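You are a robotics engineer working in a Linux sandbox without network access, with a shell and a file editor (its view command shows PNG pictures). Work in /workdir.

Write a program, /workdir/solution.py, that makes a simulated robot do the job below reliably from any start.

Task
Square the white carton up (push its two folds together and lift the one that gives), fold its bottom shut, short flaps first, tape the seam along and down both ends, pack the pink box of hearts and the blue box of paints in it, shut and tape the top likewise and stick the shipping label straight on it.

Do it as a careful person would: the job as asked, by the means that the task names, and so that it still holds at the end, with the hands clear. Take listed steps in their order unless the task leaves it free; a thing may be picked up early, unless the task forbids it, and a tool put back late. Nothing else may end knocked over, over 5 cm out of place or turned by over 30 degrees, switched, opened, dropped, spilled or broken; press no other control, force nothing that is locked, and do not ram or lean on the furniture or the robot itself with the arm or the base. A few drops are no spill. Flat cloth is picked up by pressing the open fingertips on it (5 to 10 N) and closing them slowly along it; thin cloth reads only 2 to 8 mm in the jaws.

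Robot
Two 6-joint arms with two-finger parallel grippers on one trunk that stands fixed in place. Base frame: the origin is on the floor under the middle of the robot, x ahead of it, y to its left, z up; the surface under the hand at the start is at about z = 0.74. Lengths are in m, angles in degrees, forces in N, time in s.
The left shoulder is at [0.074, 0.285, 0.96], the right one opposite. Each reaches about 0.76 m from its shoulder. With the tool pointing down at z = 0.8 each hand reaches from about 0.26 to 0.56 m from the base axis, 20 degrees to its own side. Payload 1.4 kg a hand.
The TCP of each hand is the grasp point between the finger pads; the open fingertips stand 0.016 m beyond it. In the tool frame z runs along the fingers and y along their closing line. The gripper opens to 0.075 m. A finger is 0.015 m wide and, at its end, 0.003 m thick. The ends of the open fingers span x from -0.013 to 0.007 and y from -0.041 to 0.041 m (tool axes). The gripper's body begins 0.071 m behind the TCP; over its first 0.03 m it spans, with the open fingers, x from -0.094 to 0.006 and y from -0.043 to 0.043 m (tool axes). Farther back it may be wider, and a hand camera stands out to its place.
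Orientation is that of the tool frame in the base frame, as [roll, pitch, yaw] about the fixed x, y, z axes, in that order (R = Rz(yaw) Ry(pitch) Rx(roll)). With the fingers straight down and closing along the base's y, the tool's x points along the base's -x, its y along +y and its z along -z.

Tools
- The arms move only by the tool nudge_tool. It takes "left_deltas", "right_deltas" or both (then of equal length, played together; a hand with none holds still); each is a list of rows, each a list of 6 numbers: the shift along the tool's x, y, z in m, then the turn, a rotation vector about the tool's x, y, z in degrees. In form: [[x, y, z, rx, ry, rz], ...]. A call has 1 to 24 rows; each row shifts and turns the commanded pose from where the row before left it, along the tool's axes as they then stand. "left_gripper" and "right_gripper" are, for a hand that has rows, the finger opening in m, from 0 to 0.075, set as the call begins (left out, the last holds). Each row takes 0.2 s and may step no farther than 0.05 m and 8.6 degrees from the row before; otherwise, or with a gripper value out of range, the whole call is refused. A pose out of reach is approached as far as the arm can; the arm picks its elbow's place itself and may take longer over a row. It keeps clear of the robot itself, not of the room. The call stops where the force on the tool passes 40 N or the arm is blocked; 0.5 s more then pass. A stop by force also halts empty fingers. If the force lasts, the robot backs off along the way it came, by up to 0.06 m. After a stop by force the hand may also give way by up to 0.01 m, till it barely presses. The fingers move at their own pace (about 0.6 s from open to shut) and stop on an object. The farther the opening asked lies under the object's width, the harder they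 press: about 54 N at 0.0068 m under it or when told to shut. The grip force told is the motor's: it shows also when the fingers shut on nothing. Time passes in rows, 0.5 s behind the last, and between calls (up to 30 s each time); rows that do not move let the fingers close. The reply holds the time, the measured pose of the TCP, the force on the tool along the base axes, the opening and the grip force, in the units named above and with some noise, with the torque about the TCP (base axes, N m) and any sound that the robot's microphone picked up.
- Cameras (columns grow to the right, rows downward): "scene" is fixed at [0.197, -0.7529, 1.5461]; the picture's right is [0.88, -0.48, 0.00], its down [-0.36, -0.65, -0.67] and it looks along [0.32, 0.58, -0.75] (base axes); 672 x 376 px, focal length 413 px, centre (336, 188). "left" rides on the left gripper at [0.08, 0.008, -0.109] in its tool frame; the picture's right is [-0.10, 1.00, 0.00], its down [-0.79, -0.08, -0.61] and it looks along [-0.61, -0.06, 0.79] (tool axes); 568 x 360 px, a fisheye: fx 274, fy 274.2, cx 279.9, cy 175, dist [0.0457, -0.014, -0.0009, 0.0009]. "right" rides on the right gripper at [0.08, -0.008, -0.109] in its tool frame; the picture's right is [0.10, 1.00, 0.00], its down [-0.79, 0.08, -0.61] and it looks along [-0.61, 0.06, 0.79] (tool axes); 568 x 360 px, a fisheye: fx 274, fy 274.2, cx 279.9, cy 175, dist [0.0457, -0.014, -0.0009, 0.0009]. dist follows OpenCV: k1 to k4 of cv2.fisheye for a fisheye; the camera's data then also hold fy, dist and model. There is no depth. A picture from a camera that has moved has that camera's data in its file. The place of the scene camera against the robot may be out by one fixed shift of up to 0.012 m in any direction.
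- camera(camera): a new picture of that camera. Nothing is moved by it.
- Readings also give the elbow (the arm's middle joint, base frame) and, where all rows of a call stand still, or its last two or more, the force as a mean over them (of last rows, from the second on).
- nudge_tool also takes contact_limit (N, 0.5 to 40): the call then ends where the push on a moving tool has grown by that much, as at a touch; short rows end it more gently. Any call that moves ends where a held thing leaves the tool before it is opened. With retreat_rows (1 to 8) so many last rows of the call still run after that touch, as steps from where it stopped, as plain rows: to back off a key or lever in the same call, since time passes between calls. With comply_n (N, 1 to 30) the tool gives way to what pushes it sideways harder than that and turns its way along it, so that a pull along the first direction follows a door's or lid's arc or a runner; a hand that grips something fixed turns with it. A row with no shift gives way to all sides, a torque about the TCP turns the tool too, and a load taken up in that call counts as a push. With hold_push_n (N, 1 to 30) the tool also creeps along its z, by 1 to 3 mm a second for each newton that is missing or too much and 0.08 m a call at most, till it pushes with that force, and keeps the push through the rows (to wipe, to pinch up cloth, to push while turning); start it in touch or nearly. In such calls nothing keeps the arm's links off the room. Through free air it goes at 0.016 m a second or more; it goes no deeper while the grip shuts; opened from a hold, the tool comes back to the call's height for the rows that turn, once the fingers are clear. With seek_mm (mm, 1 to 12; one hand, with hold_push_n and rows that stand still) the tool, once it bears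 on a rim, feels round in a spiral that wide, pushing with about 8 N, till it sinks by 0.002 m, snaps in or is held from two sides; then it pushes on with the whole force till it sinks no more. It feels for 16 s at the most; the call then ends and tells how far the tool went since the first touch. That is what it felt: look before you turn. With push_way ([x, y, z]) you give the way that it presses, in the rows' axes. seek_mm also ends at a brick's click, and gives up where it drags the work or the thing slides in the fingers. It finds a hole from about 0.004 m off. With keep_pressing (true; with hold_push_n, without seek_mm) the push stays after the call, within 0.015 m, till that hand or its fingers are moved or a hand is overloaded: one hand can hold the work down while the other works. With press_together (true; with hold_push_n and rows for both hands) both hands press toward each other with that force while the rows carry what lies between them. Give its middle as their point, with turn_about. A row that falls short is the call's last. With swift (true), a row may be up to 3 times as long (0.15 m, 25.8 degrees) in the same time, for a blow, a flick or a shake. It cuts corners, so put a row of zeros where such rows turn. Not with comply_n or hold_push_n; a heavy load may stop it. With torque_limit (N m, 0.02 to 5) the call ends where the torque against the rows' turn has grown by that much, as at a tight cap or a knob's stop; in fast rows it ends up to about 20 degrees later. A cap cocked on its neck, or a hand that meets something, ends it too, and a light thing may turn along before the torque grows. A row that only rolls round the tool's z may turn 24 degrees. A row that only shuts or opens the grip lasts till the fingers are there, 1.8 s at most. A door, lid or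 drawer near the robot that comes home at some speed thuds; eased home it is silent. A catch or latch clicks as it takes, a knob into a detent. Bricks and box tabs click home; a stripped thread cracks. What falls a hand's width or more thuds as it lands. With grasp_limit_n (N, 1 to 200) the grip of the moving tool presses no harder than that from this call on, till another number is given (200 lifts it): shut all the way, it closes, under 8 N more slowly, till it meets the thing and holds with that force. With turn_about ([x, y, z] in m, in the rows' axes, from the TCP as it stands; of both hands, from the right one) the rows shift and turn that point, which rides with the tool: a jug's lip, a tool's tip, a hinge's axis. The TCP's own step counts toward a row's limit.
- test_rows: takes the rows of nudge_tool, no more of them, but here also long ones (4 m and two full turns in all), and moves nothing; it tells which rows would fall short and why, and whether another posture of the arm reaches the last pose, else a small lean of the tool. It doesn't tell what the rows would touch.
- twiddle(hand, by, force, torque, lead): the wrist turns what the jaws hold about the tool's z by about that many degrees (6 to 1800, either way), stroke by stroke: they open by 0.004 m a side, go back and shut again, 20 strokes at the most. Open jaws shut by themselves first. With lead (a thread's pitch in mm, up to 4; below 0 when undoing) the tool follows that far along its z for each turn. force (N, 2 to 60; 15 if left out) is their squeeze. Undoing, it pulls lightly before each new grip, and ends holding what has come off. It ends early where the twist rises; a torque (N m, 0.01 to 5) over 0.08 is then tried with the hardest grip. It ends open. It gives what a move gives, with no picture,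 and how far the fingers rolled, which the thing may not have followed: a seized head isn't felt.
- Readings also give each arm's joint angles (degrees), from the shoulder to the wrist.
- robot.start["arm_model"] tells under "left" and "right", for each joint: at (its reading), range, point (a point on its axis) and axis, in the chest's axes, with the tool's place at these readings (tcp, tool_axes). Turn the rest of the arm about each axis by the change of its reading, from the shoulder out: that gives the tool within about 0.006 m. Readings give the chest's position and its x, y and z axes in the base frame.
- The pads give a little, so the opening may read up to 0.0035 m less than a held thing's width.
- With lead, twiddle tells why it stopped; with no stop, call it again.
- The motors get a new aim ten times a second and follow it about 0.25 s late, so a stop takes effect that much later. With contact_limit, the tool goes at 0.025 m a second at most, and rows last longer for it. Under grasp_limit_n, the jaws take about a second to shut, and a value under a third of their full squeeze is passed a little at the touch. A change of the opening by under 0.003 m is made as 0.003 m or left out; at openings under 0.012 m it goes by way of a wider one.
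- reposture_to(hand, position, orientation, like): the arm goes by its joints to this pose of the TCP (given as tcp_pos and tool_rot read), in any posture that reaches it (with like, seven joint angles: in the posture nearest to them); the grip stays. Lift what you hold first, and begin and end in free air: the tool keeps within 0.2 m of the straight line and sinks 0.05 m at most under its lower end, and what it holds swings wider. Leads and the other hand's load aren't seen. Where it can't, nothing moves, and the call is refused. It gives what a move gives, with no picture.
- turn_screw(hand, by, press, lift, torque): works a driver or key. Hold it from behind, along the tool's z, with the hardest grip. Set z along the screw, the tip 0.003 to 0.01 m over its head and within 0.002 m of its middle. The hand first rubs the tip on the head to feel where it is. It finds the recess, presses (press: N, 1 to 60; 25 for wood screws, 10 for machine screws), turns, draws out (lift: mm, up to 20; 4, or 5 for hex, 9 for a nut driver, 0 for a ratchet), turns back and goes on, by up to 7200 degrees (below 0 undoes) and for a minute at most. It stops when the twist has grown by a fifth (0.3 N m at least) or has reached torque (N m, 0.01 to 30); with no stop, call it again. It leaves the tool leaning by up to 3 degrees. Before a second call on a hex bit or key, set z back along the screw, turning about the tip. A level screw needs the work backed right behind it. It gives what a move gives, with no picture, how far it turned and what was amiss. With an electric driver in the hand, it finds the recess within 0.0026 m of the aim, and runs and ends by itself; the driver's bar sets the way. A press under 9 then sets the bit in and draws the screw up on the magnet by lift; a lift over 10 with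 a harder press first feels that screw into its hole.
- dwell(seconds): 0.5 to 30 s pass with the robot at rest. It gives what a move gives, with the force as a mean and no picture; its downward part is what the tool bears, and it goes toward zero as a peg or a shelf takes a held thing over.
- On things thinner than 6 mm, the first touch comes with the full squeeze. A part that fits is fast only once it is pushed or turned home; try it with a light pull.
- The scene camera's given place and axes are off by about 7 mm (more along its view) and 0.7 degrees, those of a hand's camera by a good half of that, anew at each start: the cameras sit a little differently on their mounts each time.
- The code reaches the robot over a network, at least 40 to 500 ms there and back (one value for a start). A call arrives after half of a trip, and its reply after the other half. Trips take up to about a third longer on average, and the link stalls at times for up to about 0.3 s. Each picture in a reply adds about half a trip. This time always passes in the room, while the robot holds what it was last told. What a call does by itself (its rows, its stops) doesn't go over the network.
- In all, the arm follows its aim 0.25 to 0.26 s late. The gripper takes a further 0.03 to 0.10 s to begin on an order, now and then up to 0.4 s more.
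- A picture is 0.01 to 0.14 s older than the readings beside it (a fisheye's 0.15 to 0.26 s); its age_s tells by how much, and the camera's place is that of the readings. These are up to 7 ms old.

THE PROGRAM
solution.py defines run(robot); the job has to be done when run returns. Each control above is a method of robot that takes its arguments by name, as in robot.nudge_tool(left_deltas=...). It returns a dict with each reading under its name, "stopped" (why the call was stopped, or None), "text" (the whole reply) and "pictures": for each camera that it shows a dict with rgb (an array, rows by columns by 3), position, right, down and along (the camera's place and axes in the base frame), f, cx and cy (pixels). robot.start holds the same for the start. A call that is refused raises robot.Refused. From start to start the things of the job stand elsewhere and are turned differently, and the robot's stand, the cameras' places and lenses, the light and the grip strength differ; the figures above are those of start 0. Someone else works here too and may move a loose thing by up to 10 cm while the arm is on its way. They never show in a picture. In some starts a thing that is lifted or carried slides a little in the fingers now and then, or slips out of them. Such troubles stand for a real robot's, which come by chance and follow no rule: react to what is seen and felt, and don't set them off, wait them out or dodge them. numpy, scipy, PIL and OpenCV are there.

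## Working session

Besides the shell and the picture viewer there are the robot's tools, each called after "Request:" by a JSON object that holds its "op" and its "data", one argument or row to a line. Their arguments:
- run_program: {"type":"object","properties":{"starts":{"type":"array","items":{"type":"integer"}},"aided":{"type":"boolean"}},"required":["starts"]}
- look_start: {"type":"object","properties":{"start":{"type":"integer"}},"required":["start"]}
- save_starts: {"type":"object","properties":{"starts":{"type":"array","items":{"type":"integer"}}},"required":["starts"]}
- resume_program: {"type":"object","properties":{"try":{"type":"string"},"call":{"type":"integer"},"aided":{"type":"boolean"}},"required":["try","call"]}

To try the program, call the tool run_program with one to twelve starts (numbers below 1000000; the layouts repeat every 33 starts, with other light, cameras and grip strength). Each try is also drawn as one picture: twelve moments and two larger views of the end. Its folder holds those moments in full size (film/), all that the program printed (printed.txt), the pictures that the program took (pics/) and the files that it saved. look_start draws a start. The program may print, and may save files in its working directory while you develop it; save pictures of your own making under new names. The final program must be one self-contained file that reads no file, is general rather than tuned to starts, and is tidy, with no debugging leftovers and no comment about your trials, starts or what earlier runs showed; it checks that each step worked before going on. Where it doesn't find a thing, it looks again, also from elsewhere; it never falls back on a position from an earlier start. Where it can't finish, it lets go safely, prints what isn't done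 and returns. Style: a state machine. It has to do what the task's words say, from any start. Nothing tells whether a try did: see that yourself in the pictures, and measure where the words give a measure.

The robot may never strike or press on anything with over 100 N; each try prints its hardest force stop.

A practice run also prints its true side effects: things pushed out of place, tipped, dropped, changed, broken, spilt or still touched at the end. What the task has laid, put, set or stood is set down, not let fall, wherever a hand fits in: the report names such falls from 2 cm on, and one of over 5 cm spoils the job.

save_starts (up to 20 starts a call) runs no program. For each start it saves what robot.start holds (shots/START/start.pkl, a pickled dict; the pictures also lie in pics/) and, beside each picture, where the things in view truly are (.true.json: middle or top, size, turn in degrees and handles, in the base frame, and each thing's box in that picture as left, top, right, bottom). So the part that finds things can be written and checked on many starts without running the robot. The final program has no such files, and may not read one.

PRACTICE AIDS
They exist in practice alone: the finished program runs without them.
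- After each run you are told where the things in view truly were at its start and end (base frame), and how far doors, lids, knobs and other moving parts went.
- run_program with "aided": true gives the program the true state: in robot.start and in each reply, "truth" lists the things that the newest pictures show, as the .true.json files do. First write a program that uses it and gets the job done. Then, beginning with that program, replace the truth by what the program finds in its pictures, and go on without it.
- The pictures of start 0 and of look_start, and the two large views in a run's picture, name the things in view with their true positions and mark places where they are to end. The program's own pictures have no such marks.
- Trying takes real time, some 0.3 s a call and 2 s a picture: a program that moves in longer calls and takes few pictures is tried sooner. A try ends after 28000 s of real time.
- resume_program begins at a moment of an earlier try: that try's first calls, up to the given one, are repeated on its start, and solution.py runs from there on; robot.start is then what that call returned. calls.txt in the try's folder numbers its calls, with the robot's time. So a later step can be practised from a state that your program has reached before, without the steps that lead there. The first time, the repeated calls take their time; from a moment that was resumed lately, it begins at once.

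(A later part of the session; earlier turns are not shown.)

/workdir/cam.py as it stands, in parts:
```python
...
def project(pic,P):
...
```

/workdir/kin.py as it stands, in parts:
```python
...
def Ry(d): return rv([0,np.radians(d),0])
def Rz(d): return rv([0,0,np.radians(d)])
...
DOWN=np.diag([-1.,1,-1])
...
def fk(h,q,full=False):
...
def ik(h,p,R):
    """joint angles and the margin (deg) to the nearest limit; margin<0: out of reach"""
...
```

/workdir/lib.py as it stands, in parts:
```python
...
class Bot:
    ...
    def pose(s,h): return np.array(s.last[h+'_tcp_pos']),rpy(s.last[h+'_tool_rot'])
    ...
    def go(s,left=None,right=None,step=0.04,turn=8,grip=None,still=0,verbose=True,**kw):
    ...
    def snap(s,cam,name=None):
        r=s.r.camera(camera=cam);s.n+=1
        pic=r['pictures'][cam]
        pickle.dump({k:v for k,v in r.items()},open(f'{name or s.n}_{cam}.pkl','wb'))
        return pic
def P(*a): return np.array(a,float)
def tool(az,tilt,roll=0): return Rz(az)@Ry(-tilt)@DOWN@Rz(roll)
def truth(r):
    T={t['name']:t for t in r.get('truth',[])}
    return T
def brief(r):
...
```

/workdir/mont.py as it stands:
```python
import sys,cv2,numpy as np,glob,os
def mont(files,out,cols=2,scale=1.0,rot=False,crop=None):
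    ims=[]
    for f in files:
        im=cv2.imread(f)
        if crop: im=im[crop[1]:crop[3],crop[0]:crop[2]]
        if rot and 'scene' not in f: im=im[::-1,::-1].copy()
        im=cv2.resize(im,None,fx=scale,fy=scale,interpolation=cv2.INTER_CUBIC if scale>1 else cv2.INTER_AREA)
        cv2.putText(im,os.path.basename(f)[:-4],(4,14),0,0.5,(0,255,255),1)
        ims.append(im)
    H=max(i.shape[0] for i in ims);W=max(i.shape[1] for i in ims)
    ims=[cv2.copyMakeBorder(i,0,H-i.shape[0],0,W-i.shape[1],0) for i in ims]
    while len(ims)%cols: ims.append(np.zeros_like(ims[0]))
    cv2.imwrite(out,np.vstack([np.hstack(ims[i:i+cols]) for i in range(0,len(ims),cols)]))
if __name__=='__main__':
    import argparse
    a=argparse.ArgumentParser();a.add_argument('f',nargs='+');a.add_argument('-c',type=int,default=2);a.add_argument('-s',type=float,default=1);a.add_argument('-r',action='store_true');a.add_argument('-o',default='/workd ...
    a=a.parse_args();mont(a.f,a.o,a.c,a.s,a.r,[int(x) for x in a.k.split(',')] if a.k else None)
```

View /workdir/v/m.png

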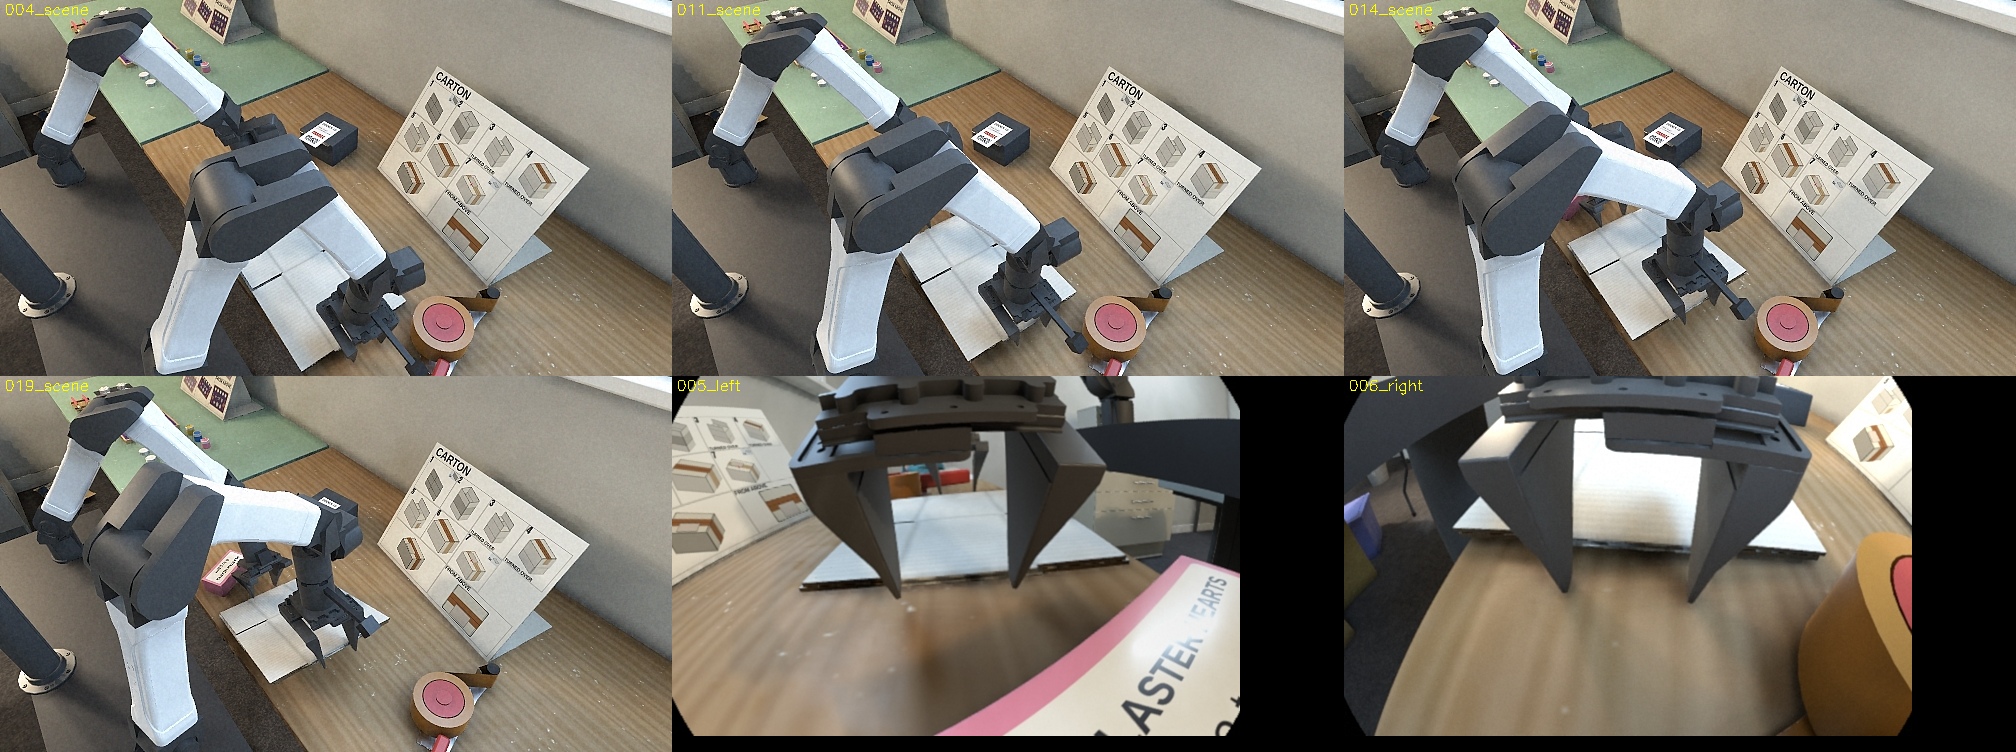

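```bash
cd /workdir; cat >> kin.py <<'EOF'
def jac(h,q):
    p,R,Pn,A=fk(h,q,True)
    return np.vstack([np.cross(A,p-Pn).T,A.T])
EOF
python3 -c "
from kin import *
np.set_printoptions(precision=2,suppress=True)
R=Ry(-20)@DOWN
for p,dq,F in (((0.42,-0.25,0.73),[0,6.2,1.5,-7.1,-0.4,-0.3],[-9.1,-0.5,29.5,-0.02,0.21,-0.01]),((0.42,-0.25,0.74),[-.1,4.6,1.3,-5.3,-0.5,-0.5],[-5.7,-1.8,21,-0.02,0.28,-0.07]),((0.42,-0.18,0.72),[1.9,6.5,0.5,-8.8,-13.2,5.5],[-9.6,-8.9,33.1,-0.14,0.2,0.11]),((0.42,-0.20,0.72),[1.4,7.0,0.6,-8.2,-9.3,4.3],[-9.4,-6.6,34.8,-0.09,0.23,0.11])):
    q=ik('right',p,R)[0]-dq
    tau=-jac('right',q).T@F
    print(tau,tau/np.radians(dq))
"
```

```text
[-0.26  8.3   2.39 -1.13  0.04  0.03] [ -inf 76.75 91.15  9.08 -6.29 -5.32]
[ 0.44  5.89  1.82 -0.8  -0.24  0.03] [-251.8    73.35   80.2     8.6    26.94   -3.23]
[ 2.52  8.96  1.56 -2.09 -2.59  0.95] [ 76.01  79.   178.56  13.64  11.23   9.87]
[ 1.73  9.76  2.49 -1.6  -1.89  0.73] [ 70.7   79.92 237.49  11.16  11.64   9.75]<string>:8: RuntimeWarning: divide by zero encountered in divide
```

```bash
cd /workdir; cat >> lib.py <<'EOF'
KP=np.array([80,80,80,10,10,10.])
def loaded(h,pose,F,at=(0,0,0.016)):
    "the command under which the tool stands at pose and pushes with F at the tool point `at`"
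    q,m=ik(h,*pose);F=np.asarray(F,float)
    W=np.r_[F,np.cross(pose[1]@np.asarray(at,float),F)]
    return fk(h,q+np.degrees(jac(h,q).T@W/KP))
def wrench(b,h,at=(0,0,0.016)):
    "force that the tool exerts at a point, from the joints' deflection"
    q=b.q(h);tau=KP*np.radians(ik(h,*b.cmd[h])[0]-q);J=jac(h,q);r=b.pose(h)[1]@np.asarray(at,float)
    Jp=J[:3]+np.cross(J[3:].T,r).T;w=1/np.array([0.4,1.5,1.2,0.15,0.1,0.1])
    return np.linalg.lstsq(Jp.T*w[:,None],tau*w,rcond=None)[0]
EOF
cat > solution.py <<'EOF'
import sys; sys.path.insert(0,'/workdir')
from lib import *
import time
def run(robot):
    b=Bot(robot)
    c=P(0.378,-0.111,0.74);u=Rz(-94)[:,0];w=Rz(-94)[:,1];Z=P(0,0,1)
    RL=tool(-94,30);RR=tool(86,10)
    def tipL(du,z): return (c+u*du+Z*z-RL@[0,0,0.016],RL)
    def tipR(du,z,R=RR): return (c+u*du+Z*z-R@[0,0,0.016],R)
    b.go(left=tipL(-0.125,0.06),right=tipR(0.265,0.08),grip={'left':0.06,'right':0.06},still=3)
    b.go(left=tipL(-0.125,0.0),right=tipR(0.262,-0.005),still=3,step=0.02)
    for F in (3,8,14,20,25,30,34):
        b.go(left=loaded('left',tipL(-0.11,0.003),u*F),right=loaded('right',tipR(0.25,0.0),-u*F),still=3,step=0.01)
        print(F,wrench(b,'left'),wrench(b,'right'),brief(b.last))
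    b.snap('scene');b.snap('left');b.snap('right')
    for z in (0.005,0.01,0.02,0.03):
        b.go(right=loaded('right',tipR(0.25,z),-u*F),still=3,step=0.01)
        print(F,wrench(b,'left'),wrench(b,'right'),brief(b.last))
    b.snap('scene');b.snap('left');b.snap('right')
EOF
```

```text
(no output)
```

Request:
{"op": "run_program", "data": {
  "starts": [18],
  "aided": true
}}

```text
start 18: the program ran to its end; ended at 31 s after 19 calls; force stops 0; side effects: none; picture: runs/008_start18/film.png
truly, at the start (base frame, m): white carton middle [0.378, -0.111, 0.742], turned -94.0 degrees; pink box of hearts middle [0.339, 0.121, 0.76], turned 117.0 degrees; white carton inside top [0.334, -0.108, 0.813], turned -94.0 degrees; blue box of paints middle [0.488, 0.243, 0.757], turned -82.0 degrees; shipping label middle [0.629, 0.124, 0.815], turned -79.0 degrees; white carton front bottom flap middle [0.292, -0.105, 0.742], turned to 0.0 degrees (shut 90.0, open 0.0); white carton left bottom flap middle [0.298, -0.076, 0.748], turned to 0.0 degrees (shut 90.0, open 0.0); white carton back bottom flap middle [0.283, -0.245, 0.751], turned to 0.0 degrees (shut 90.0, open 0.0); white carton left wall middle [0.38, -0.081, 0.748], turned to 2.0 degrees (shut 90.0, open 0.0); white carton back wall middle [0.37, -0.25, 0.751], turned to 178.0 degrees (shut 90.0, open 0.0); white carton right bottom flap middle [0.285, -0.275, 0.744], turned to -0.0 degrees (shut 90.0, open 0.0); white carton right wall middle [0.368, -0.281, 0.744], turned to 2.0 degrees (shut 90.0, open 0.0); white carton left top flap middle [0.463, -0.086, 0.748], turned to 0.0 degrees (shut 90.0, open 0.0); white carton front top flap middle [0.465, -0.116, 0.742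], turned to 0.0 degrees (shut 90.0, open 0.0); white carton back top flap middle [0.456, -0.256, 0.751], turned to 0.0 degrees (shut 90.0, open 0.0); red tape gun middle [0.455, -0.464, 0.769], turned 21.0 degrees
truly, at the end (base frame, m): pink box of hearts middle [0.338, 0.127, 0.76], turned 112.0 degrees; white carton inside top [0.326, -0.017, 0.813], turned -90.0 degrees; blue box of paints middle [0.488, 0.243, 0.757], turned -82.0 degrees; shipping label middle [0.629, 0.124, 0.815], turned -79.0 degrees; white carton right wall middle [0.371, -0.187, 0.744], turned to 2.0 degrees (shut 90.0, open 0.0); white carton right bottom flap middle [0.288, -0.187, 0.744], turned to -0.0 degrees (shut 90.0, open 0.0); white carton back wall middle [0.371, -0.157, 0.751], turned to 178.0 degrees (shut 90.0, open 0.0); white carton back bottom flap middle [0.284, -0.157, 0.751], turned to 0.0 degrees (shut 90.0, open 0.0); white carton right top flap middle [0.453, -0.186, 0.744], turned to -0.0 degrees (shut 90.0, open 0.0); white carton back top flap middle [0.457, -0.156, 0.751], turned to 0.0 degrees (shut 90.0, open 0.0); white carton front bottom flap middle [0.284, -0.017, 0.742], turned to 0.0 degrees (shut 90.0, open 0.0); white carton left wall middle [0.37, 0.013, 0.748], turned to 2.0 degrees (shut 90.0, open 0.0); white carton left bottom flap middle [0.288, 0.013, 0.748], turned to 0.0 degrees (shut 90.0, open 0.0); white carton left top flap middle [0.452, 0.014, 0.748], turned to 0.0 degrees (shut 90.0, open 0.0); red tape gun middle [0.455, -0.464, 0.769], turned 21.0 degrees; carton leaflet middle [0.773, -0.241, 0.873], turned -100.0 degrees
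truly, parts that move: white carton front bottom flap turns from 90 (shut) to 0 (open) degrees: 0 at the start, 0 to 0 on the way, 0 at the end; white carton left bottom flap turns from 90 (shut) to 0 (open) degrees: 0 at the start, 0 to 0 on the way, 0 at the end; white carton back bottom flap turns from 90 (shut) to 0 (open) degrees: 0 at the start, 0 to 0 on the way, 0 at the end; white carton left wall turns from 90 (shut) to 0 (open) degrees: 2 at the start, 2 to 2 on the way, 2 at the end; white carton back wall turns from 90 (shut) to 0 (open) degrees: 178 at the start, 178 to 178 on the way, 178 at the end; white carton right bottom flap turns from 90 (shut) to 0 (open) degrees: -0 at the start, -0 to -0 on the way, -0 at the end; white carton right wall turns from 90 (shut) to 0 (open) degrees: 2 at the start, 2 to 2 on the way, 2 at the end; white carton left top flap turns from 90 (shut) to 0 (open) degrees: 0 at the start, 0 to 0 on the way, 0 at the end
9] y21.0 t0
t=17.2 left p=[ 0.3794 -0.1201  0.8328] err=[ -0.9712   9.3988 -13.1649] [2.2 1.2 1. ] F=[ 0.   0.7 -0.7] gap=0.0602 0.0 stop=None
t=17.2 right p=[ 0.3576 -0.2633  0.7651] err=[ 7.6941 -8.6011  0.6973] [-2.  -1.6 -0.3] F=[-0.6 -1.   0.7] gap=0.0602 0.1 stop=None
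25 [-0.2803 -1.2432  0.7825] [-0.4358  2.2999 -0.8636] BW=178 LW=2 RW=2 Bb=0 Fb=0 Lb=0 Rb=-0 Bt=0 Ft=0 Lt=0 | carton [0.371, -0.019, 0.743] y-90.0 t1 | pe gun [0.455, -0.464, 0.769] y21.0 t0
t=19.4 left p=[ 0.3693 -0.1406  0.8487] err=[ -2.8609  10.7917 -19.9627] [2.8 2.  1. ] F=[-0.6  0.1 -2. ] gap=0.0602 0.1 stop=None
t=19.4 right p=[ 0.353  -0.2387  0.7723] err=[ 6.6897 -4.2121  1.7301] [-1.2 -1.4 -0. ] F=[ 0.9 -0.9  0.5] gap=0.0602 0.1 stop=None
30 [-0.2878 -0.8905  1.1254] [-0.3154  1.4439 -0.6336] BW=178 LW=2 RW=2 Bb=0 Fb=0 Lb=0 Rb=-0 Bt=0 Ft=0 Lt=0 | carton [0.37, -0.017, 0.742] y-90.0 t0 | pe gun [0.455, -0.464, 0.769] y21.0 t0
t=21.4 left p=[ 0.3617 -0.158   0.8646] err=[ -2.2682   9.178  -22.8096] [3.  2.  1.3] F=[-0.3  0.8 -1.8] gap=0.0602 0.0 stop=None
t=21.4 right p=[ 0.3492 -0.2227  0.7781] err=[ 5.991  -3.7974  1.6196] [-1.  -1.3 -0.1] F=[ 0.3 -0.3  0.8] gap=0.0602 0.1 stop=None
34 [-0.4912 -0.1229  1.7588] [-0.3982  1.5987 -0.8689] BW=178 LW=2 RW=2 Bb=0 Fb=0 Lb=0 Rb=-0 Bt=0 Ft=0 Lt=0 | carton [0.37, -0.017, 0.742] y-90.0 t0 | pe gun [0.455, -0.464, 0.769] y21.0 t0
t=24.2 right p=[ 0.3443 -0.2224  0.7786] err=[ 0.9115 -3.4918 -2.8832] [-0.9  0.  -0. ] F=[-0.6  0.1 -0.3] gap=0.0602 0.0 stop=None
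34 [-0.4277 -0.2129  1.6424] [-0.102   0.9033  0.3143] BW=178 LW=2 RW=2 Bb=0 Fb=0 Lb=0 Rb=-0 Bt=0 Lt=0 Rt=-0 | pe gun [0.455, -0.464, 0.769] y21.0 t0
t=25.8 right p=[ 0.3402 -0.2225  0.7795] err=[-3.3683 -3.5862 -6.9879] [-0.9  1.  -0.1] F=[ 0.6 -0.2 -1.1] gap=0.0602 0.1 stop=None
34 [-0.4362 -0.2048  1.6251] [-0.02    0.5685  0.9585] BW=178 LW=2 RW=2 Bb=0 Fb=0 Lb=0 Rb=-0 Bt=0 Lt=0 Rt=-0 | pe gun [0.455, -0.464, 0.769] y21.0 t0
t=27.6 right p=[ 0.339  -0.2223  0.7882] err=[-4.9282 -3.375  -8.304 ] [-0.9  1.1 -0.1] F=[-0.3  0.1 -1.8] gap=0.0602 0.1 stop=None
34 [-0.3874  0.1656  1.8628] [-0.261   0.2141  1.487 ] BW=178 LW=2 RW=2 Bb=0 Fb=0 Lb=0 Rb=-0 Bt=0 Lt=0 Rt=-0 | pe gun [0.455, -0.464, 0.769] y21.0 t0
t=29.4 right p=[ 0.3386 -0.2223  0.798 ] err=[-5.6877 -3.3638 -8.5293] [-0.7  1.3 -0.1] F=[-0.1 -0.2 -2.7] gap=0.0602 0.0 stop=None
34 [-0.3874  0.1656  1.8628] [-0.194   0.6157  0.8625] BW=178 LW=2 RW=2 Bb=0 Fb=0 Lb=0 Rb=-0 Bt=0 Lt=0 Rt=-0 | pe gun [0.455, -0.464, 0.769] y21.0 t0
```

```bash
cd /workdir/runs/008_start18; sed -n 3,16p printed.txt | cut -c1-220
```

```text
t=6.3 left p=[0.3938 0.0225 0.7634] err=[6.5224 0.824  9.5436] [ 0.2 -0.8  0.8] F=[0.  0.2 0.9] gap=0.0602 0.1 stop=None
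t=6.3 right p=[ 0.3583 -0.3776  0.7559] err=[-1.23   -2.4666  5.1431] [-0.6  0.1  0. ] F=[-0.1 -0.9  5.3] gap=0.0602 0.4 stop=None
t=8.4 left p=[ 0.3882 -0.0048  0.7684] err=[-0.3046  6.4241  3.734 ] [ 1.1 -0.4 -0. ] F=[-1.5  2.7  0.2] gap=0.0602 0.1 stop=None
t=8.4 right p=[ 0.3603 -0.3655  0.7563] err=[  0.3569 -15.6419   1.5342] [-3.4  0.3  0.1] F=[ 0.5 -3.6  1.7] gap=0.0602 0.1 stop=None
3 [ 0.0626 -1.5734 -1.1659] [ 0.409   3.3479 -0.1703] BW=178 LW=2 RW=2 Bb=0 Fb=0 Lb=0 Rb=-0 Bt=0 Ft=0 Lt=0 | carton [0.378, -0.111, 0.742] y-94.0 t0 | pe gun [0.455, -0.464, 0.769] y21.0 t0
t=10.6 left p=[ 0.3896 -0.0327  0.7793] err=[-0.9935  7.7674 -0.3732] [1.3 0.1 0.4] F=[-1.3  1.6  0.5] gap=0.0602 0.0 stop=None
t=10.6 right p=[ 0.3614 -0.3538  0.7562] err=[  2.7233 -26.0865   1.8423] [-6.3 -0.2 -0.6] F=[-0.1 -4.6  4.2] gap=0.0602 0.1 stop=None
8 [ 0.0218 -1.7261 -1.015 ] [ 0.5388  5.7112 -1.5951] BW=178 LW=2 RW=2 Bb=0 Fb=0 Lb=0 Rb=-0 Bt=0 Ft=0 Lt=0 | carton [0.379, -0.103, 0.742] y-93.0 t0 | pe gun [0.455, -0.464, 0.769] y21.0 t0
t=12.8 left p=[ 0.3883 -0.0635  0.7943] err=[-1.8149 10.5481 -6.3653] [1.7 0.7 0.7] F=[-1.3  1.6 -0.6] gap=0.0602 0.1 stop=None
t=12.8 right p=[ 0.3624 -0.3062  0.7573] err=[ 6.0972 -4.8094  1.3893] [-1.4 -1.3  0.3] F=[ 0.3 -0.7  0.7] gap=0.0602 0.0 stop=None
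14 [-0.1604 -1.6565 -0.4212] [-0.4117  1.0628  0.5319] BW=178 LW=2 RW=2 Bb=0 Fb=0 Lb=0 Rb=-0 Bt=0 Ft=0 Lt=0 | carton [0.375, -0.055, 0.742] y-92.0 t0 | pe gun [0.455, -0.464, 0.769] y21.0 t0
t=15.0 left p=[ 0.3845 -0.0963  0.8138] err=[ -1.7343   9.1252 -10.6396] [1.9 0.6 0.9] F=[ 0.2  0.  -0.7] gap=0.0602 0.1 stop=None
t=15.0 right p=[ 0.3599 -0.2806  0.7609] err=[ 6.7949 -5.0011  1.2443] [-1.3 -1.4 -0. ] F=[ 0.1 -0.8  0.2] gap=0.0602 0.0 stop=None
20 [-0.5951 -0.3336  1.3221] [-0.458   1.3296 -0.7051] BW=178 LW=2 RW=2 Bb=0 Fb=0 Lb=0 Rb=-0 Bt=0 Ft=0 Lt=0 | carton [0.374, -0.029, 0.742] y-91.0 t0 | pe gun [0.455, -0.464, 0.769] y21.0 t0
```

```bash
cd /workdir; cat > solution.py <<'EOF'
import sys; sys.path.insert(0,'/workdir')
from lib import *
def run(robot):
    b=Bot(robot)
    b.go(right=(P(0.33,-0.2,0.95),tool(60,20)),verbose=False)
    b.go(left=(P(0.36,0.08,0.90),tool(0,0)),right=(P(0.36,-0.12,0.98),tool(90,60)),still=5,grip={'right':0.075})
    b.snap('right')
    b.go(left=(P(0.36,0.08,0.90),tool(0,0)),still=6,grip={'left':0.0})
    b.snap('right')
    b.go(left=(P(0.36,0.10,0.90),tool(-90,0)),still=6)
    b.snap('right')
    b.go(left=(P(0.36,0.10,0.90),tool(-90,0)),still=6,grip={'left':0.075})
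    b.snap('right')
EOF
```

```text
(no output)
```

Request:
{"op": "run_program", "data": {
  "starts": [18]
}}

```text
start 18: the program ran to its end; ended at 17 s after 9 calls; force stops 0; side effects: none; picture: runs/009_start18/film.png
truly, at the start (base frame, m): white carton middle [0.378, -0.111, 0.742], turned -94.0 degrees; pink box of hearts middle [0.339, 0.121, 0.76], turned 117.0 degrees; white carton inside top [0.334, -0.108, 0.813], turned -94.0 degrees; blue box of paints middle [0.488, 0.243, 0.757], turned -82.0 degrees; shipping label middle [0.629, 0.124, 0.815], turned -79.0 degrees; white carton front bottom flap middle [0.292, -0.105, 0.742], turned to 0.0 degrees (shut 90.0, open 0.0); white carton left bottom flap middle [0.298, -0.076, 0.748], turned to 0.0 degrees (shut 90.0, open 0.0); white carton back bottom flap middle [0.283, -0.245, 0.751], turned to 0.0 degrees (shut 90.0, open 0.0); white carton left wall middle [0.38, -0.081, 0.748], turned to 2.0 degrees (shut 90.0, open 0.0); white carton back wall middle [0.37, -0.25, 0.751], turned to 178.0 degrees (shut 90.0, open 0.0); white carton right bottom flap middle [0.285, -0.275, 0.744], turned to -0.0 degrees (shut 90.0, open 0.0); white carton right wall middle [0.368, -0.281, 0.744], turned to 2.0 degrees (shut 90.0, open 0.0); white carton left top flap middle [0.463, -0.086, 0.748], turned to 0.0 degrees (shut 90.0, open 0.0); white carton front top flap middle [0.465, -0.116, 0.742], turned to 0.0 degrees (shut 90.0, open 0.0); white carton back top flap middle [0.456, -0.256, 0.751], turned to 0.0 degrees (shut 90.0, open 0.0); red tape gun middle [0.455, -0.464, 0.769], turned 21.0 degrees
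truly, at the end (base frame, m): white carton middle [0.378, -0.111, 0.742], turned -94.0 degrees; pink box of hearts middle [0.339, 0.121, 0.76], turned 117.0 degrees; white carton inside top [0.334, -0.108, 0.813], turned -94.0 degrees; blue box of paints middle [0.488, 0.243, 0.757], turned -82.0 degrees; shipping label middle [0.629, 0.124, 0.815], turned -79.0 degrees; white carton left wall middle [0.38, -0.081, 0.748], turned to 2.0 degrees (shut 90.0, open 0.0); white carton left bottom flap middle [0.298, -0.076, 0.748], turned to 0.0 degrees (shut 90.0, open 0.0); white carton front bottom flap middle [0.292, -0.105, 0.742], turned to 0.0 degrees (shut 90.0, open 0.0); white carton left top flap middle [0.463, -0.086, 0.748], turned to 0.0 degrees (shut 90.0, open 0.0); white carton front top flap middle [0.465, -0.116, 0.742], turned to 0.0 degrees (shut 90.0, open 0.0); white carton back wall middle [0.37, -0.25, 0.751], turned to 178.0 degrees (shut 90.0, open 0.0); white carton back bottom flap middle [0.283, -0.245, 0.751], turned to 0.0 degrees (shut 90.0, open 0.0); white carton right wall middle [0.368, -0.281, 0.744], turned to 2.0 degrees (shut 90.0, open 0.0); white carton back top flap middle [0.456, -0.256, 0.751], turned to 0.0 degrees (shut 90.0, open 0.0); white carton right bottom flap middle [0.285, -0.275, 0.744], turned to -0.0 degrees (shut 90.0, open 0.0); label feeder middle [0.662, 0.13, 0.777], turned -79.0 degrees
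truly, parts that move: white carton front bottom flap turns from 90 (shut) to 0 (open) degrees: 0 at the start, 0 to 0 on the way, 0 at the end; white carton left bottom flap turns from 90 (shut) to 0 (open) degrees: 0 at the start, 0 to 0 on the way, 0 at the end; white carton back bottom flap turns from 90 (shut) to 0 (open) degrees: 0 at the start, 0 to 0 on the way, 0 at the end; white carton left wall turns from 90 (shut) to 0 (open) degrees: 2 at the start, 2 to 2 on the way, 2 at the end; white carton back wall turns from 90 (shut) to 0 (open) degrees: 178 at the start, 178 to 178 on the way, 178 at the end; white carton right bottom flap turns from 90 (shut) to 0 (open) degrees: -0 at the start, -0 to -0 on the way, -0 at the end; white carton right wall turns from 90 (shut) to 0 (open) degrees: 2 at the start, 2 to 2 on the way, 2 at the end; white carton left top flap turns from 90 (shut) to 0 (open) degrees: 0 at the start, 0 to 0 on the way, 0 at the end
t=5.7 left p=[0.3588 0.0852 0.9042] err=[-1.2  5.2  4.2] [ 0.5 -0.1 -0.3] F=[-3.1  1.4 -0.5] gap=0.0749 0.1 stop=None
t=5.7 right p=[ 0.3541 -0.1214  0.9773] err=[-5.9 -1.4 -2.7] [-1.1  0.7 -0.2] F=[-2.8  0.3 -1.1] gap=0.0749 0.1 stop=None
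t=8.7 left p=[0.3596 0.0843 0.9038] err=[-0.4  4.3  3.8] [ 0.5 -0.1 -0.2] F=[-2.6  1.9 -0.1] gap=0.0 40.7 stop=None
t=13.5 left p=[0.3608 0.103  0.8957] err=[ 0.8  3.  -4.3] [1.1 0.7 1. ] F=[ 2.3 -2.2  0.8] gap=0.0 40.3 stop=None
t=16.5 left p=[0.3607 0.103  0.8957] err=[ 0.7  3.  -4.3] [1.1 0.7 0.8] F=[ 2.3 -1.  -0.4] gap=0.0749 0.0 stop=None
```

```bash
cd /workdir/runs/009_start18; ls *.pkl; cat > /workdir/t1.py <<'EOF'
import sys;sys.path.insert(0,'/workdir')
import pickle,cv2,numpy as np
from cam import *;from kin import *
ims=[]
for n,p,R,pl in ((1,[0.3588,0.0852,0.9042],Rz(0)@DOWN,'xz'),(2,[0.3596,0.0843,0.9038],DOWN,'xz'),(3,[0.3608,0.103,0.8957],Rz(-90)@DOWN,'yz'),(4,[0.3608,0.103,0.8957],Rz(-90)@DOWN,'yz')):
    pic=pickle.load(open(f'{n}_right.pkl','rb'))['pictures']['right']
    a,z=np.meshgrid(np.arange(-0.13,0.13,0.0005),np.arange(-0.22,0.04,0.0005))
    off=-0.0375 if n==1 else 0
    L=np.stack([a,a*0+off,z],-1) if pl=='xz' else np.stack([a*0,a,z],-1)
    uv=project(pic,L@R.T+p).astype(np.float32)
    im=cv2.remap(pic['rgb'],uv[...,0],uv[...,1],cv2.INTER_CUBIC)[...,::-1].copy()
    im=(255*(im/255.)**0.6).astype(np.uint8)
    for i in range(0,520,20):
        for j in range(0,520,20): cv2.circle(im,(i,j),1,(0,0,255) if i==260 or j==440 else (0,255,0),-1)
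    ims.append(im)
cv2.imwrite('/workdir/v/m.png',np.hstack(ims))
EOF
python3 /workdir/t1.py
```

```text
1_right.pkl
2_right.pkl
3_right.pkl
4_right.pkl
```

View /workdir/v/m.png

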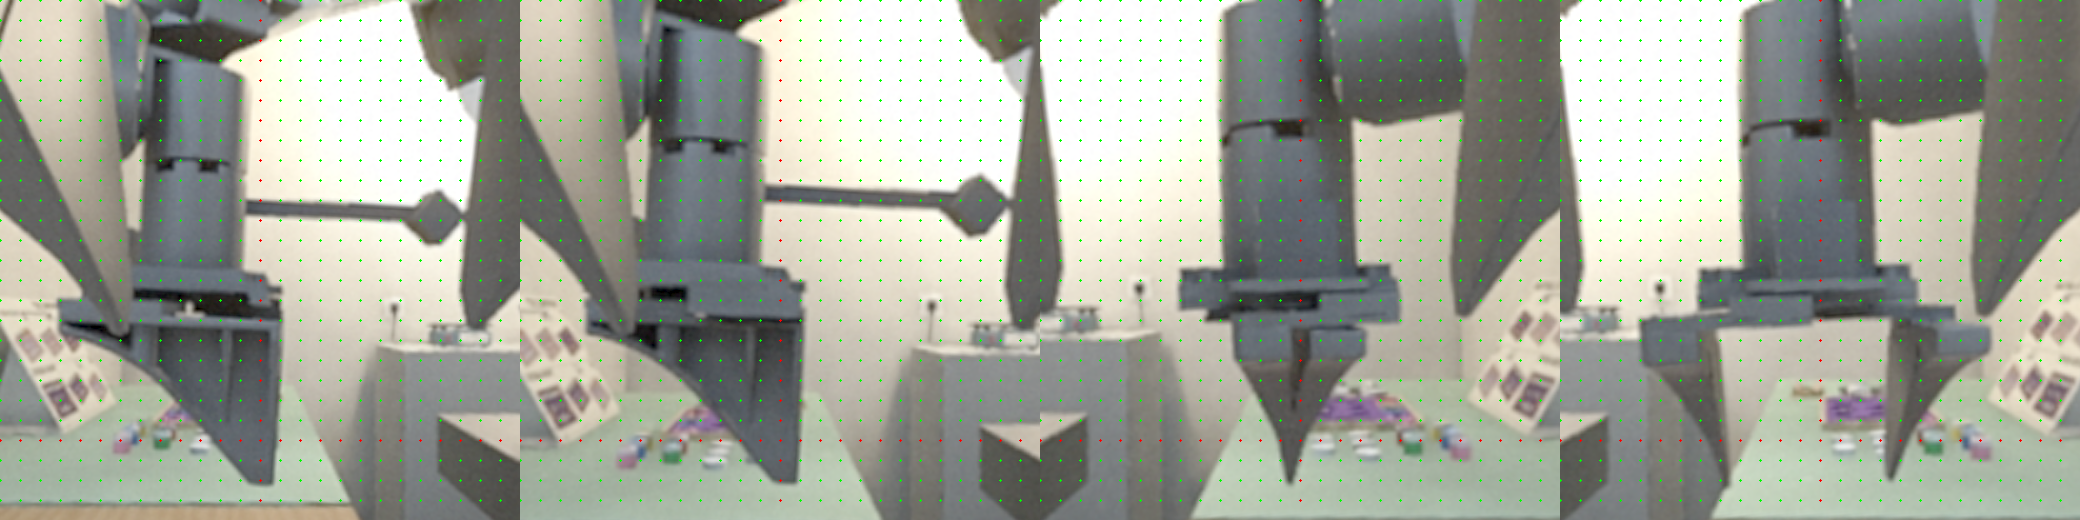

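```bash
cd /workdir; cat > solution.py <<'EOF'
import sys; sys.path.insert(0,'/workdir')
from lib import *
import time
def run(robot):
    b=Bot(robot)
    c=P(0.378,-0.111,0.74);u=Rz(-94)[:,0];w=Rz(-94)[:,1];Z=P(0,0,1)
    RL=tool(-94,38);RR=tool(-94,0)
    def tipL(du,z): return (c+u*du+Z*z-RL@[-0.003,0,0.016],RL)
    def tipR(du,z,R=RR): return (c+u*du+Z*z-R@[0.007,0,0.016],R)
    b.go(left=tipL(-0.125,0.06),right=tipR(0.255,0.08),grip={'left':0.06,'right':0.06},still=3,verbose=False)
    b.go(left=loaded('left',tipL(-0.115,0.003),-Z*10),right=loaded('right',tipR(0.252,0.0),-Z*3),still=3,step=0.02)
    for F in (3,8,14,20,25,30,34):
        b.go(left=loaded('left',tipL(-0.115,0.003),u*max(0,F-5)-Z*10),right=loaded('right',tipR(0.23,0.0),-u*F-Z*3),still=3,step=0.01,verbose=False)
        print(F,b.pose('left')[0],b.pose('right')[0],wrench(b,'left').round(1),wrench(b,'right').round(1),brief(b.last)[:100])
        if truth(b.last)['white carton back wall']['now']<172: break
    b.snap('scene');b.snap('left');b.snap('right')
EOF
```

```text
(no output)
```

Request:
{"op": "run_program", "data": {
  "starts": [18],
  "aided": true
}}

```text
start 18: the program ran to its end; ended at 22 s after 12 calls; force stops 0; side effects: ro carton right is still touched; ro carton left is still touched; picture: runs/010_start18/film.png
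truly, at the start (base frame, m): white carton middle [0.378, -0.111, 0.742], turned -94.0 degrees; pink box of hearts middle [0.339, 0.121, 0.76], turned 117.0 degrees; white carton inside top [0.334, -0.108, 0.813], turned -94.0 degrees; blue box of paints middle [0.488, 0.243, 0.757], turned -82.0 degrees; shipping label middle [0.629, 0.124, 0.815], turned -79.0 degrees; white carton front bottom flap middle [0.292, -0.105, 0.742], turned to 0.0 degrees (shut 90.0, open 0.0); white carton left bottom flap middle [0.298, -0.076, 0.748], turned to 0.0 degrees (shut 90.0, open 0.0); white carton back bottom flap middle [0.283, -0.245, 0.751], turned to 0.0 degrees (shut 90.0, open 0.0); white carton left wall middle [0.38, -0.081, 0.748], turned to 2.0 degrees (shut 90.0, open 0.0); white carton back wall middle [0.37, -0.25, 0.751], turned to 178.0 degrees (shut 90.0, open 0.0); white carton right bottom flap middle [0.285, -0.275, 0.744], turned to -0.0 degrees (shut 90.0, open 0.0); white carton right wall middle [0.368, -0.281, 0.744], turned to 2.0 degrees (shut 90.0, open 0.0); white carton left top flap middle [0.463, -0.086, 0.748], turned to 0.0 degrees (shut 90.0, open 0.0); white carton front top flap middle [0.465, -0.116, 0.742], turned to 0.0 degrees (shut 90.0, open 0.0); white carton back top flap middle [0.456, -0.256, 0.751], turned to 0.0 degrees (shut 90.0, open 0.0); red tape gun middle [0.455, -0.464, 0.769], turned 21.0 degrees
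truly, at the end (base frame, m): white carton middle [0.38, -0.074, 0.742], turned -94.0 degrees; pink box of hearts middle [0.339, 0.121, 0.76], turned 117.0 degrees; white carton inside top [0.335, -0.071, 0.813], turned -94.0 degrees; blue box of paints middle [0.488, 0.243, 0.757], turned -82.0 degrees; shipping label middle [0.629, 0.124, 0.815], turned -79.0 degrees; white carton left wall middle [0.382, -0.044, 0.748], turned to 2.0 degrees (shut 90.0, open 0.0); white carton left bottom flap middle [0.299, -0.038, 0.748], turned to 0.0 degrees (shut 90.0, open 0.0); white carton right bottom flap middle [0.286, -0.238, 0.744], turned to -0.0 degrees (shut 90.0, open 0.0); white carton back wall middle [0.37, -0.213, 0.751], turned to 178.0 degrees (shut 90.0, open 0.0); white carton left top flap middle [0.464, -0.049, 0.748], turned to 0.0 degrees (shut 90.0, open 0.0); white carton front bottom flap middle [0.294, -0.068, 0.742], turned to 0.0 degrees (shut 90.0, open 0.0); white carton back bottom flap middle [0.284, -0.208, 0.751], turned to 0.0 degrees (shut 90.0, open 0.0); white carton back top flap middle [0.456, -0.219, 0.75], turned to 0.0 degrees (shut 90.0, open 0.0); white carton front top flap middle [0.466, -0.08, 0.742], turned to 0.0 degrees (shut 90.0, open 0.0); red tape gun middle [0.455, -0.464, 0.769], turned 21.0 degrees; label feeder middle [0.662, 0.13, 0.777], turned -79.0 degrees
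truly, parts that move: white carton front bottom flap turns from 90 (shut) to 0 (open) degrees: 0 at the start, 0 to 0 on the way, 0 at the end; white carton left bottom flap turns from 90 (shut) to 0 (open) degrees: 0 at the start, 0 to 0 on the way, 0 at the end; white carton back bottom flap turns from 90 (shut) to 0 (open) degrees: 0 at the start, 0 to 0 on the way, 0 at the end; white carton left wall turns from 90 (shut) to 0 (open) degrees: 2 at the start, 2 to 2 on the way, 2 at the end; white carton back wall turns from 90 (shut) to 0 (open) degrees: 178 at the start, 178 to 178 on the way, 178 at the end; white carton right bottom flap turns from 90 (shut) to 0 (open) degrees: -0 at the start, -0 to -0 on the way, -0 at the end; white carton right wall turns from 90 (shut) to 0 (open) degrees: 2 at the start, 2 to 2 on the way, 2 at the end; white carton left top flap turns from 90 (shut) to 0 (open) degrees: 0 at the start, 0 to 0 on the way, 0 at the end
t=6.3 left p=[0.3717 0.0373 0.7562] err=[11.146  -7.9893 35.092 ] [-2.9 -1.2  0.4] F=[-4.4  6.3 17.8] gap=0.0595 0.1 stop=None
t=6.3 right p=[ 0.3592 -0.3713  0.7568] err=[ 3.5165 -1.3005  5.241 ] [ 0.2 -1.   0.5] F=[-0.3 -0.5  1.9] gap=0.0602 0.1 stop=None
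3 [0.3717 0.0372 0.7561] [ 0.359  -0.3523  0.7551] [  1.8  -5.4 -15.1] [ 1.1  4.9 -9.9] BW=178 LW=2 RW=2 Bb=0 Fb=0 Lb=0 Rb=-0 Bt=0 Ft=0 Lt=0 | carton [0.379, -0.108, 0.742] y-94.0 t0 | pe 
8 [0.3712 0.036  0.7565] [ 0.3554 -0.3208  0.7588] [  1.7  -8.3 -15.3] [-0.1  2.5 -3.6] BW=178 LW=2 RW=2 Bb=0 Fb=0 Lb=0 Rb=-0 Bt=0 Ft=0 Lt=0 | carton [0.38, -0.075, 0.742] y-94.0 t0 | pe g
14 [0.3712 0.0344 0.7572] [ 0.3529 -0.3175  0.7586] [  1.4 -14.1 -15.8] [ 0.2  7.9 -2.5] BW=178 LW=2 RW=2 Bb=0 Fb=0 Lb=0 Rb=-0 Bt=0 Ft=0 Lt=0 | carton [0.379, -0.074, 0.742] y-94.0 t0 | pe 
20 [0.3711 0.0322 0.758 ] [ 0.3525 -0.316   0.7589] [  1.1 -20.  -16.2] [ 0.4 13.7 -2.1] BW=178 LW=2 RW=2 Bb=0 Fb=0 Lb=0 Rb=-0 Bt=0 Ft=0 Lt=0 | carton [0.379, -0.074, 0.742] y-94.0 t0 | pe 
25 [0.371  0.0304 0.7586] [ 0.3526 -0.3148  0.7592] [  0.8 -24.9 -16.5] [ 0.6 18.6 -1.7] BW=178 LW=2 RW=2 Bb=0 Fb=0 Lb=0 Rb=-0 Bt=0 Ft=0 Lt=0 | carton [0.379, -0.074, 0.742] y-94.0 t0 | pe 
30 [0.3711 0.0287 0.7592] [ 0.3522 -0.3135  0.7592] [  0.5 -29.7 -16.6] [ 0.8 23.4 -1.4] BW=178 LW=2 RW=2 Bb=0 Fb=0 Lb=0 Rb=-0 Bt=0 Ft=0 Lt=0 | carton [0.38, -0.074, 0.742] y-94.0 t0 | pe g
34 [0.3714 0.0273 0.7598] [ 0.3518 -0.3125  0.7595] [  0.2 -33.8 -17. ] [ 0.9 27.2 -0.8] BW=178 LW=2 RW=2 Bb=0 Fb=0 Lb=0 Rb=-0 Bt=0 Ft=0 Lt=0 | carton [0.38, -0.074, 0.742] y-94.0 t0 | pe g
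```

```bash
cd /workdir/runs/; python3 /workdir/mont.py 010_start18/pics/0[01][1-9]_left.png 010_start18/pics/0[01][1-9]_right.png 007_start18/pics/005_left.png 007_start18/pics/006_right.png -r -s 2 -c 2 -k 30,90,540,260
```

```text
(no output)
```

View /workdir/v/m.png

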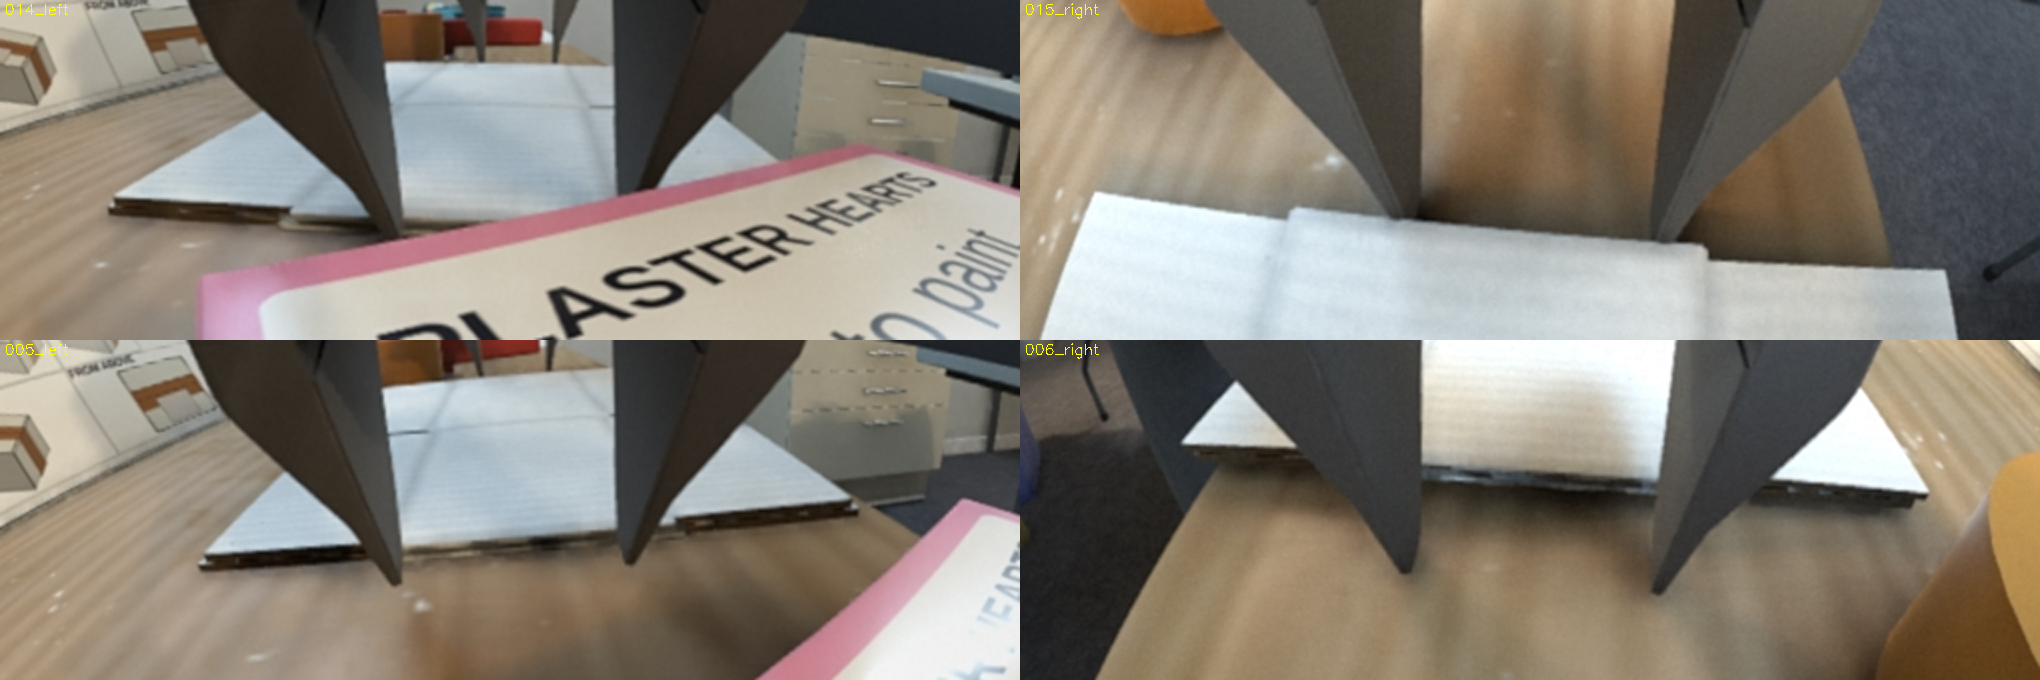

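```bash
cd /workdir; cat > solution.py <<'EOF'
import sys; sys.path.insert(0,'/workdir')
from lib import *
import time
def run(robot):
    b=Bot(robot)
    c=P(0.378,-0.111,0.74);u=Rz(-94)[:,0];w=Rz(-94)[:,1];Z=P(0,0,1)
    RL=tool(-94,38);RR=tool(-94,0)
    def tipL(du,z): return (c+u*du+Z*z-RL@[-0.003,0,0.016],RL)
    def tipR(du,z,R=RR): return (c+u*du+Z*z-R@[0.007,0,0.016],R)
    def rep(F): print(F,b.pose('left')[0],b.pose('right')[0],wrench(b,'left').round(1),wrench(b,'right').round(1),brief(b.last)[:18],brief(b.last)[55:100],b.last['stopped'])
    b.go(left=tipL(-0.125,0.06),right=tipR(0.255,0.08),grip={'left':0.06,'right':0.06},still=3,verbose=False)
    b.go(left=tipL(-0.115,0.0),right=tipR(0.252,0.003),still=3,step=0.02,verbose=False)
    for F in (0,3,8,14,20,25,30):
        b.go(left=loaded('left',tipL(-0.115,0.0),u*max(0,F-2)-Z*8),right=loaded('right',tipR(0.225,0.0),-u*F-Z*1),still=2,step=0.01,verbose=False)
        rep(F)
    for z in (0.005,0.01,0.015,0.02,0.025,0.03,0.04,0.05):
        b.go(right=loaded('right',tipR(0.225,z),-u*F),still=3,step=0.01,verbose=False)
        rep(z)
        if truth(b.last)['white carton back wall']['now']<172: break
    b.snap('scene');b.snap('left');b.snap('right')
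EOF
```

```text
(no output)
```

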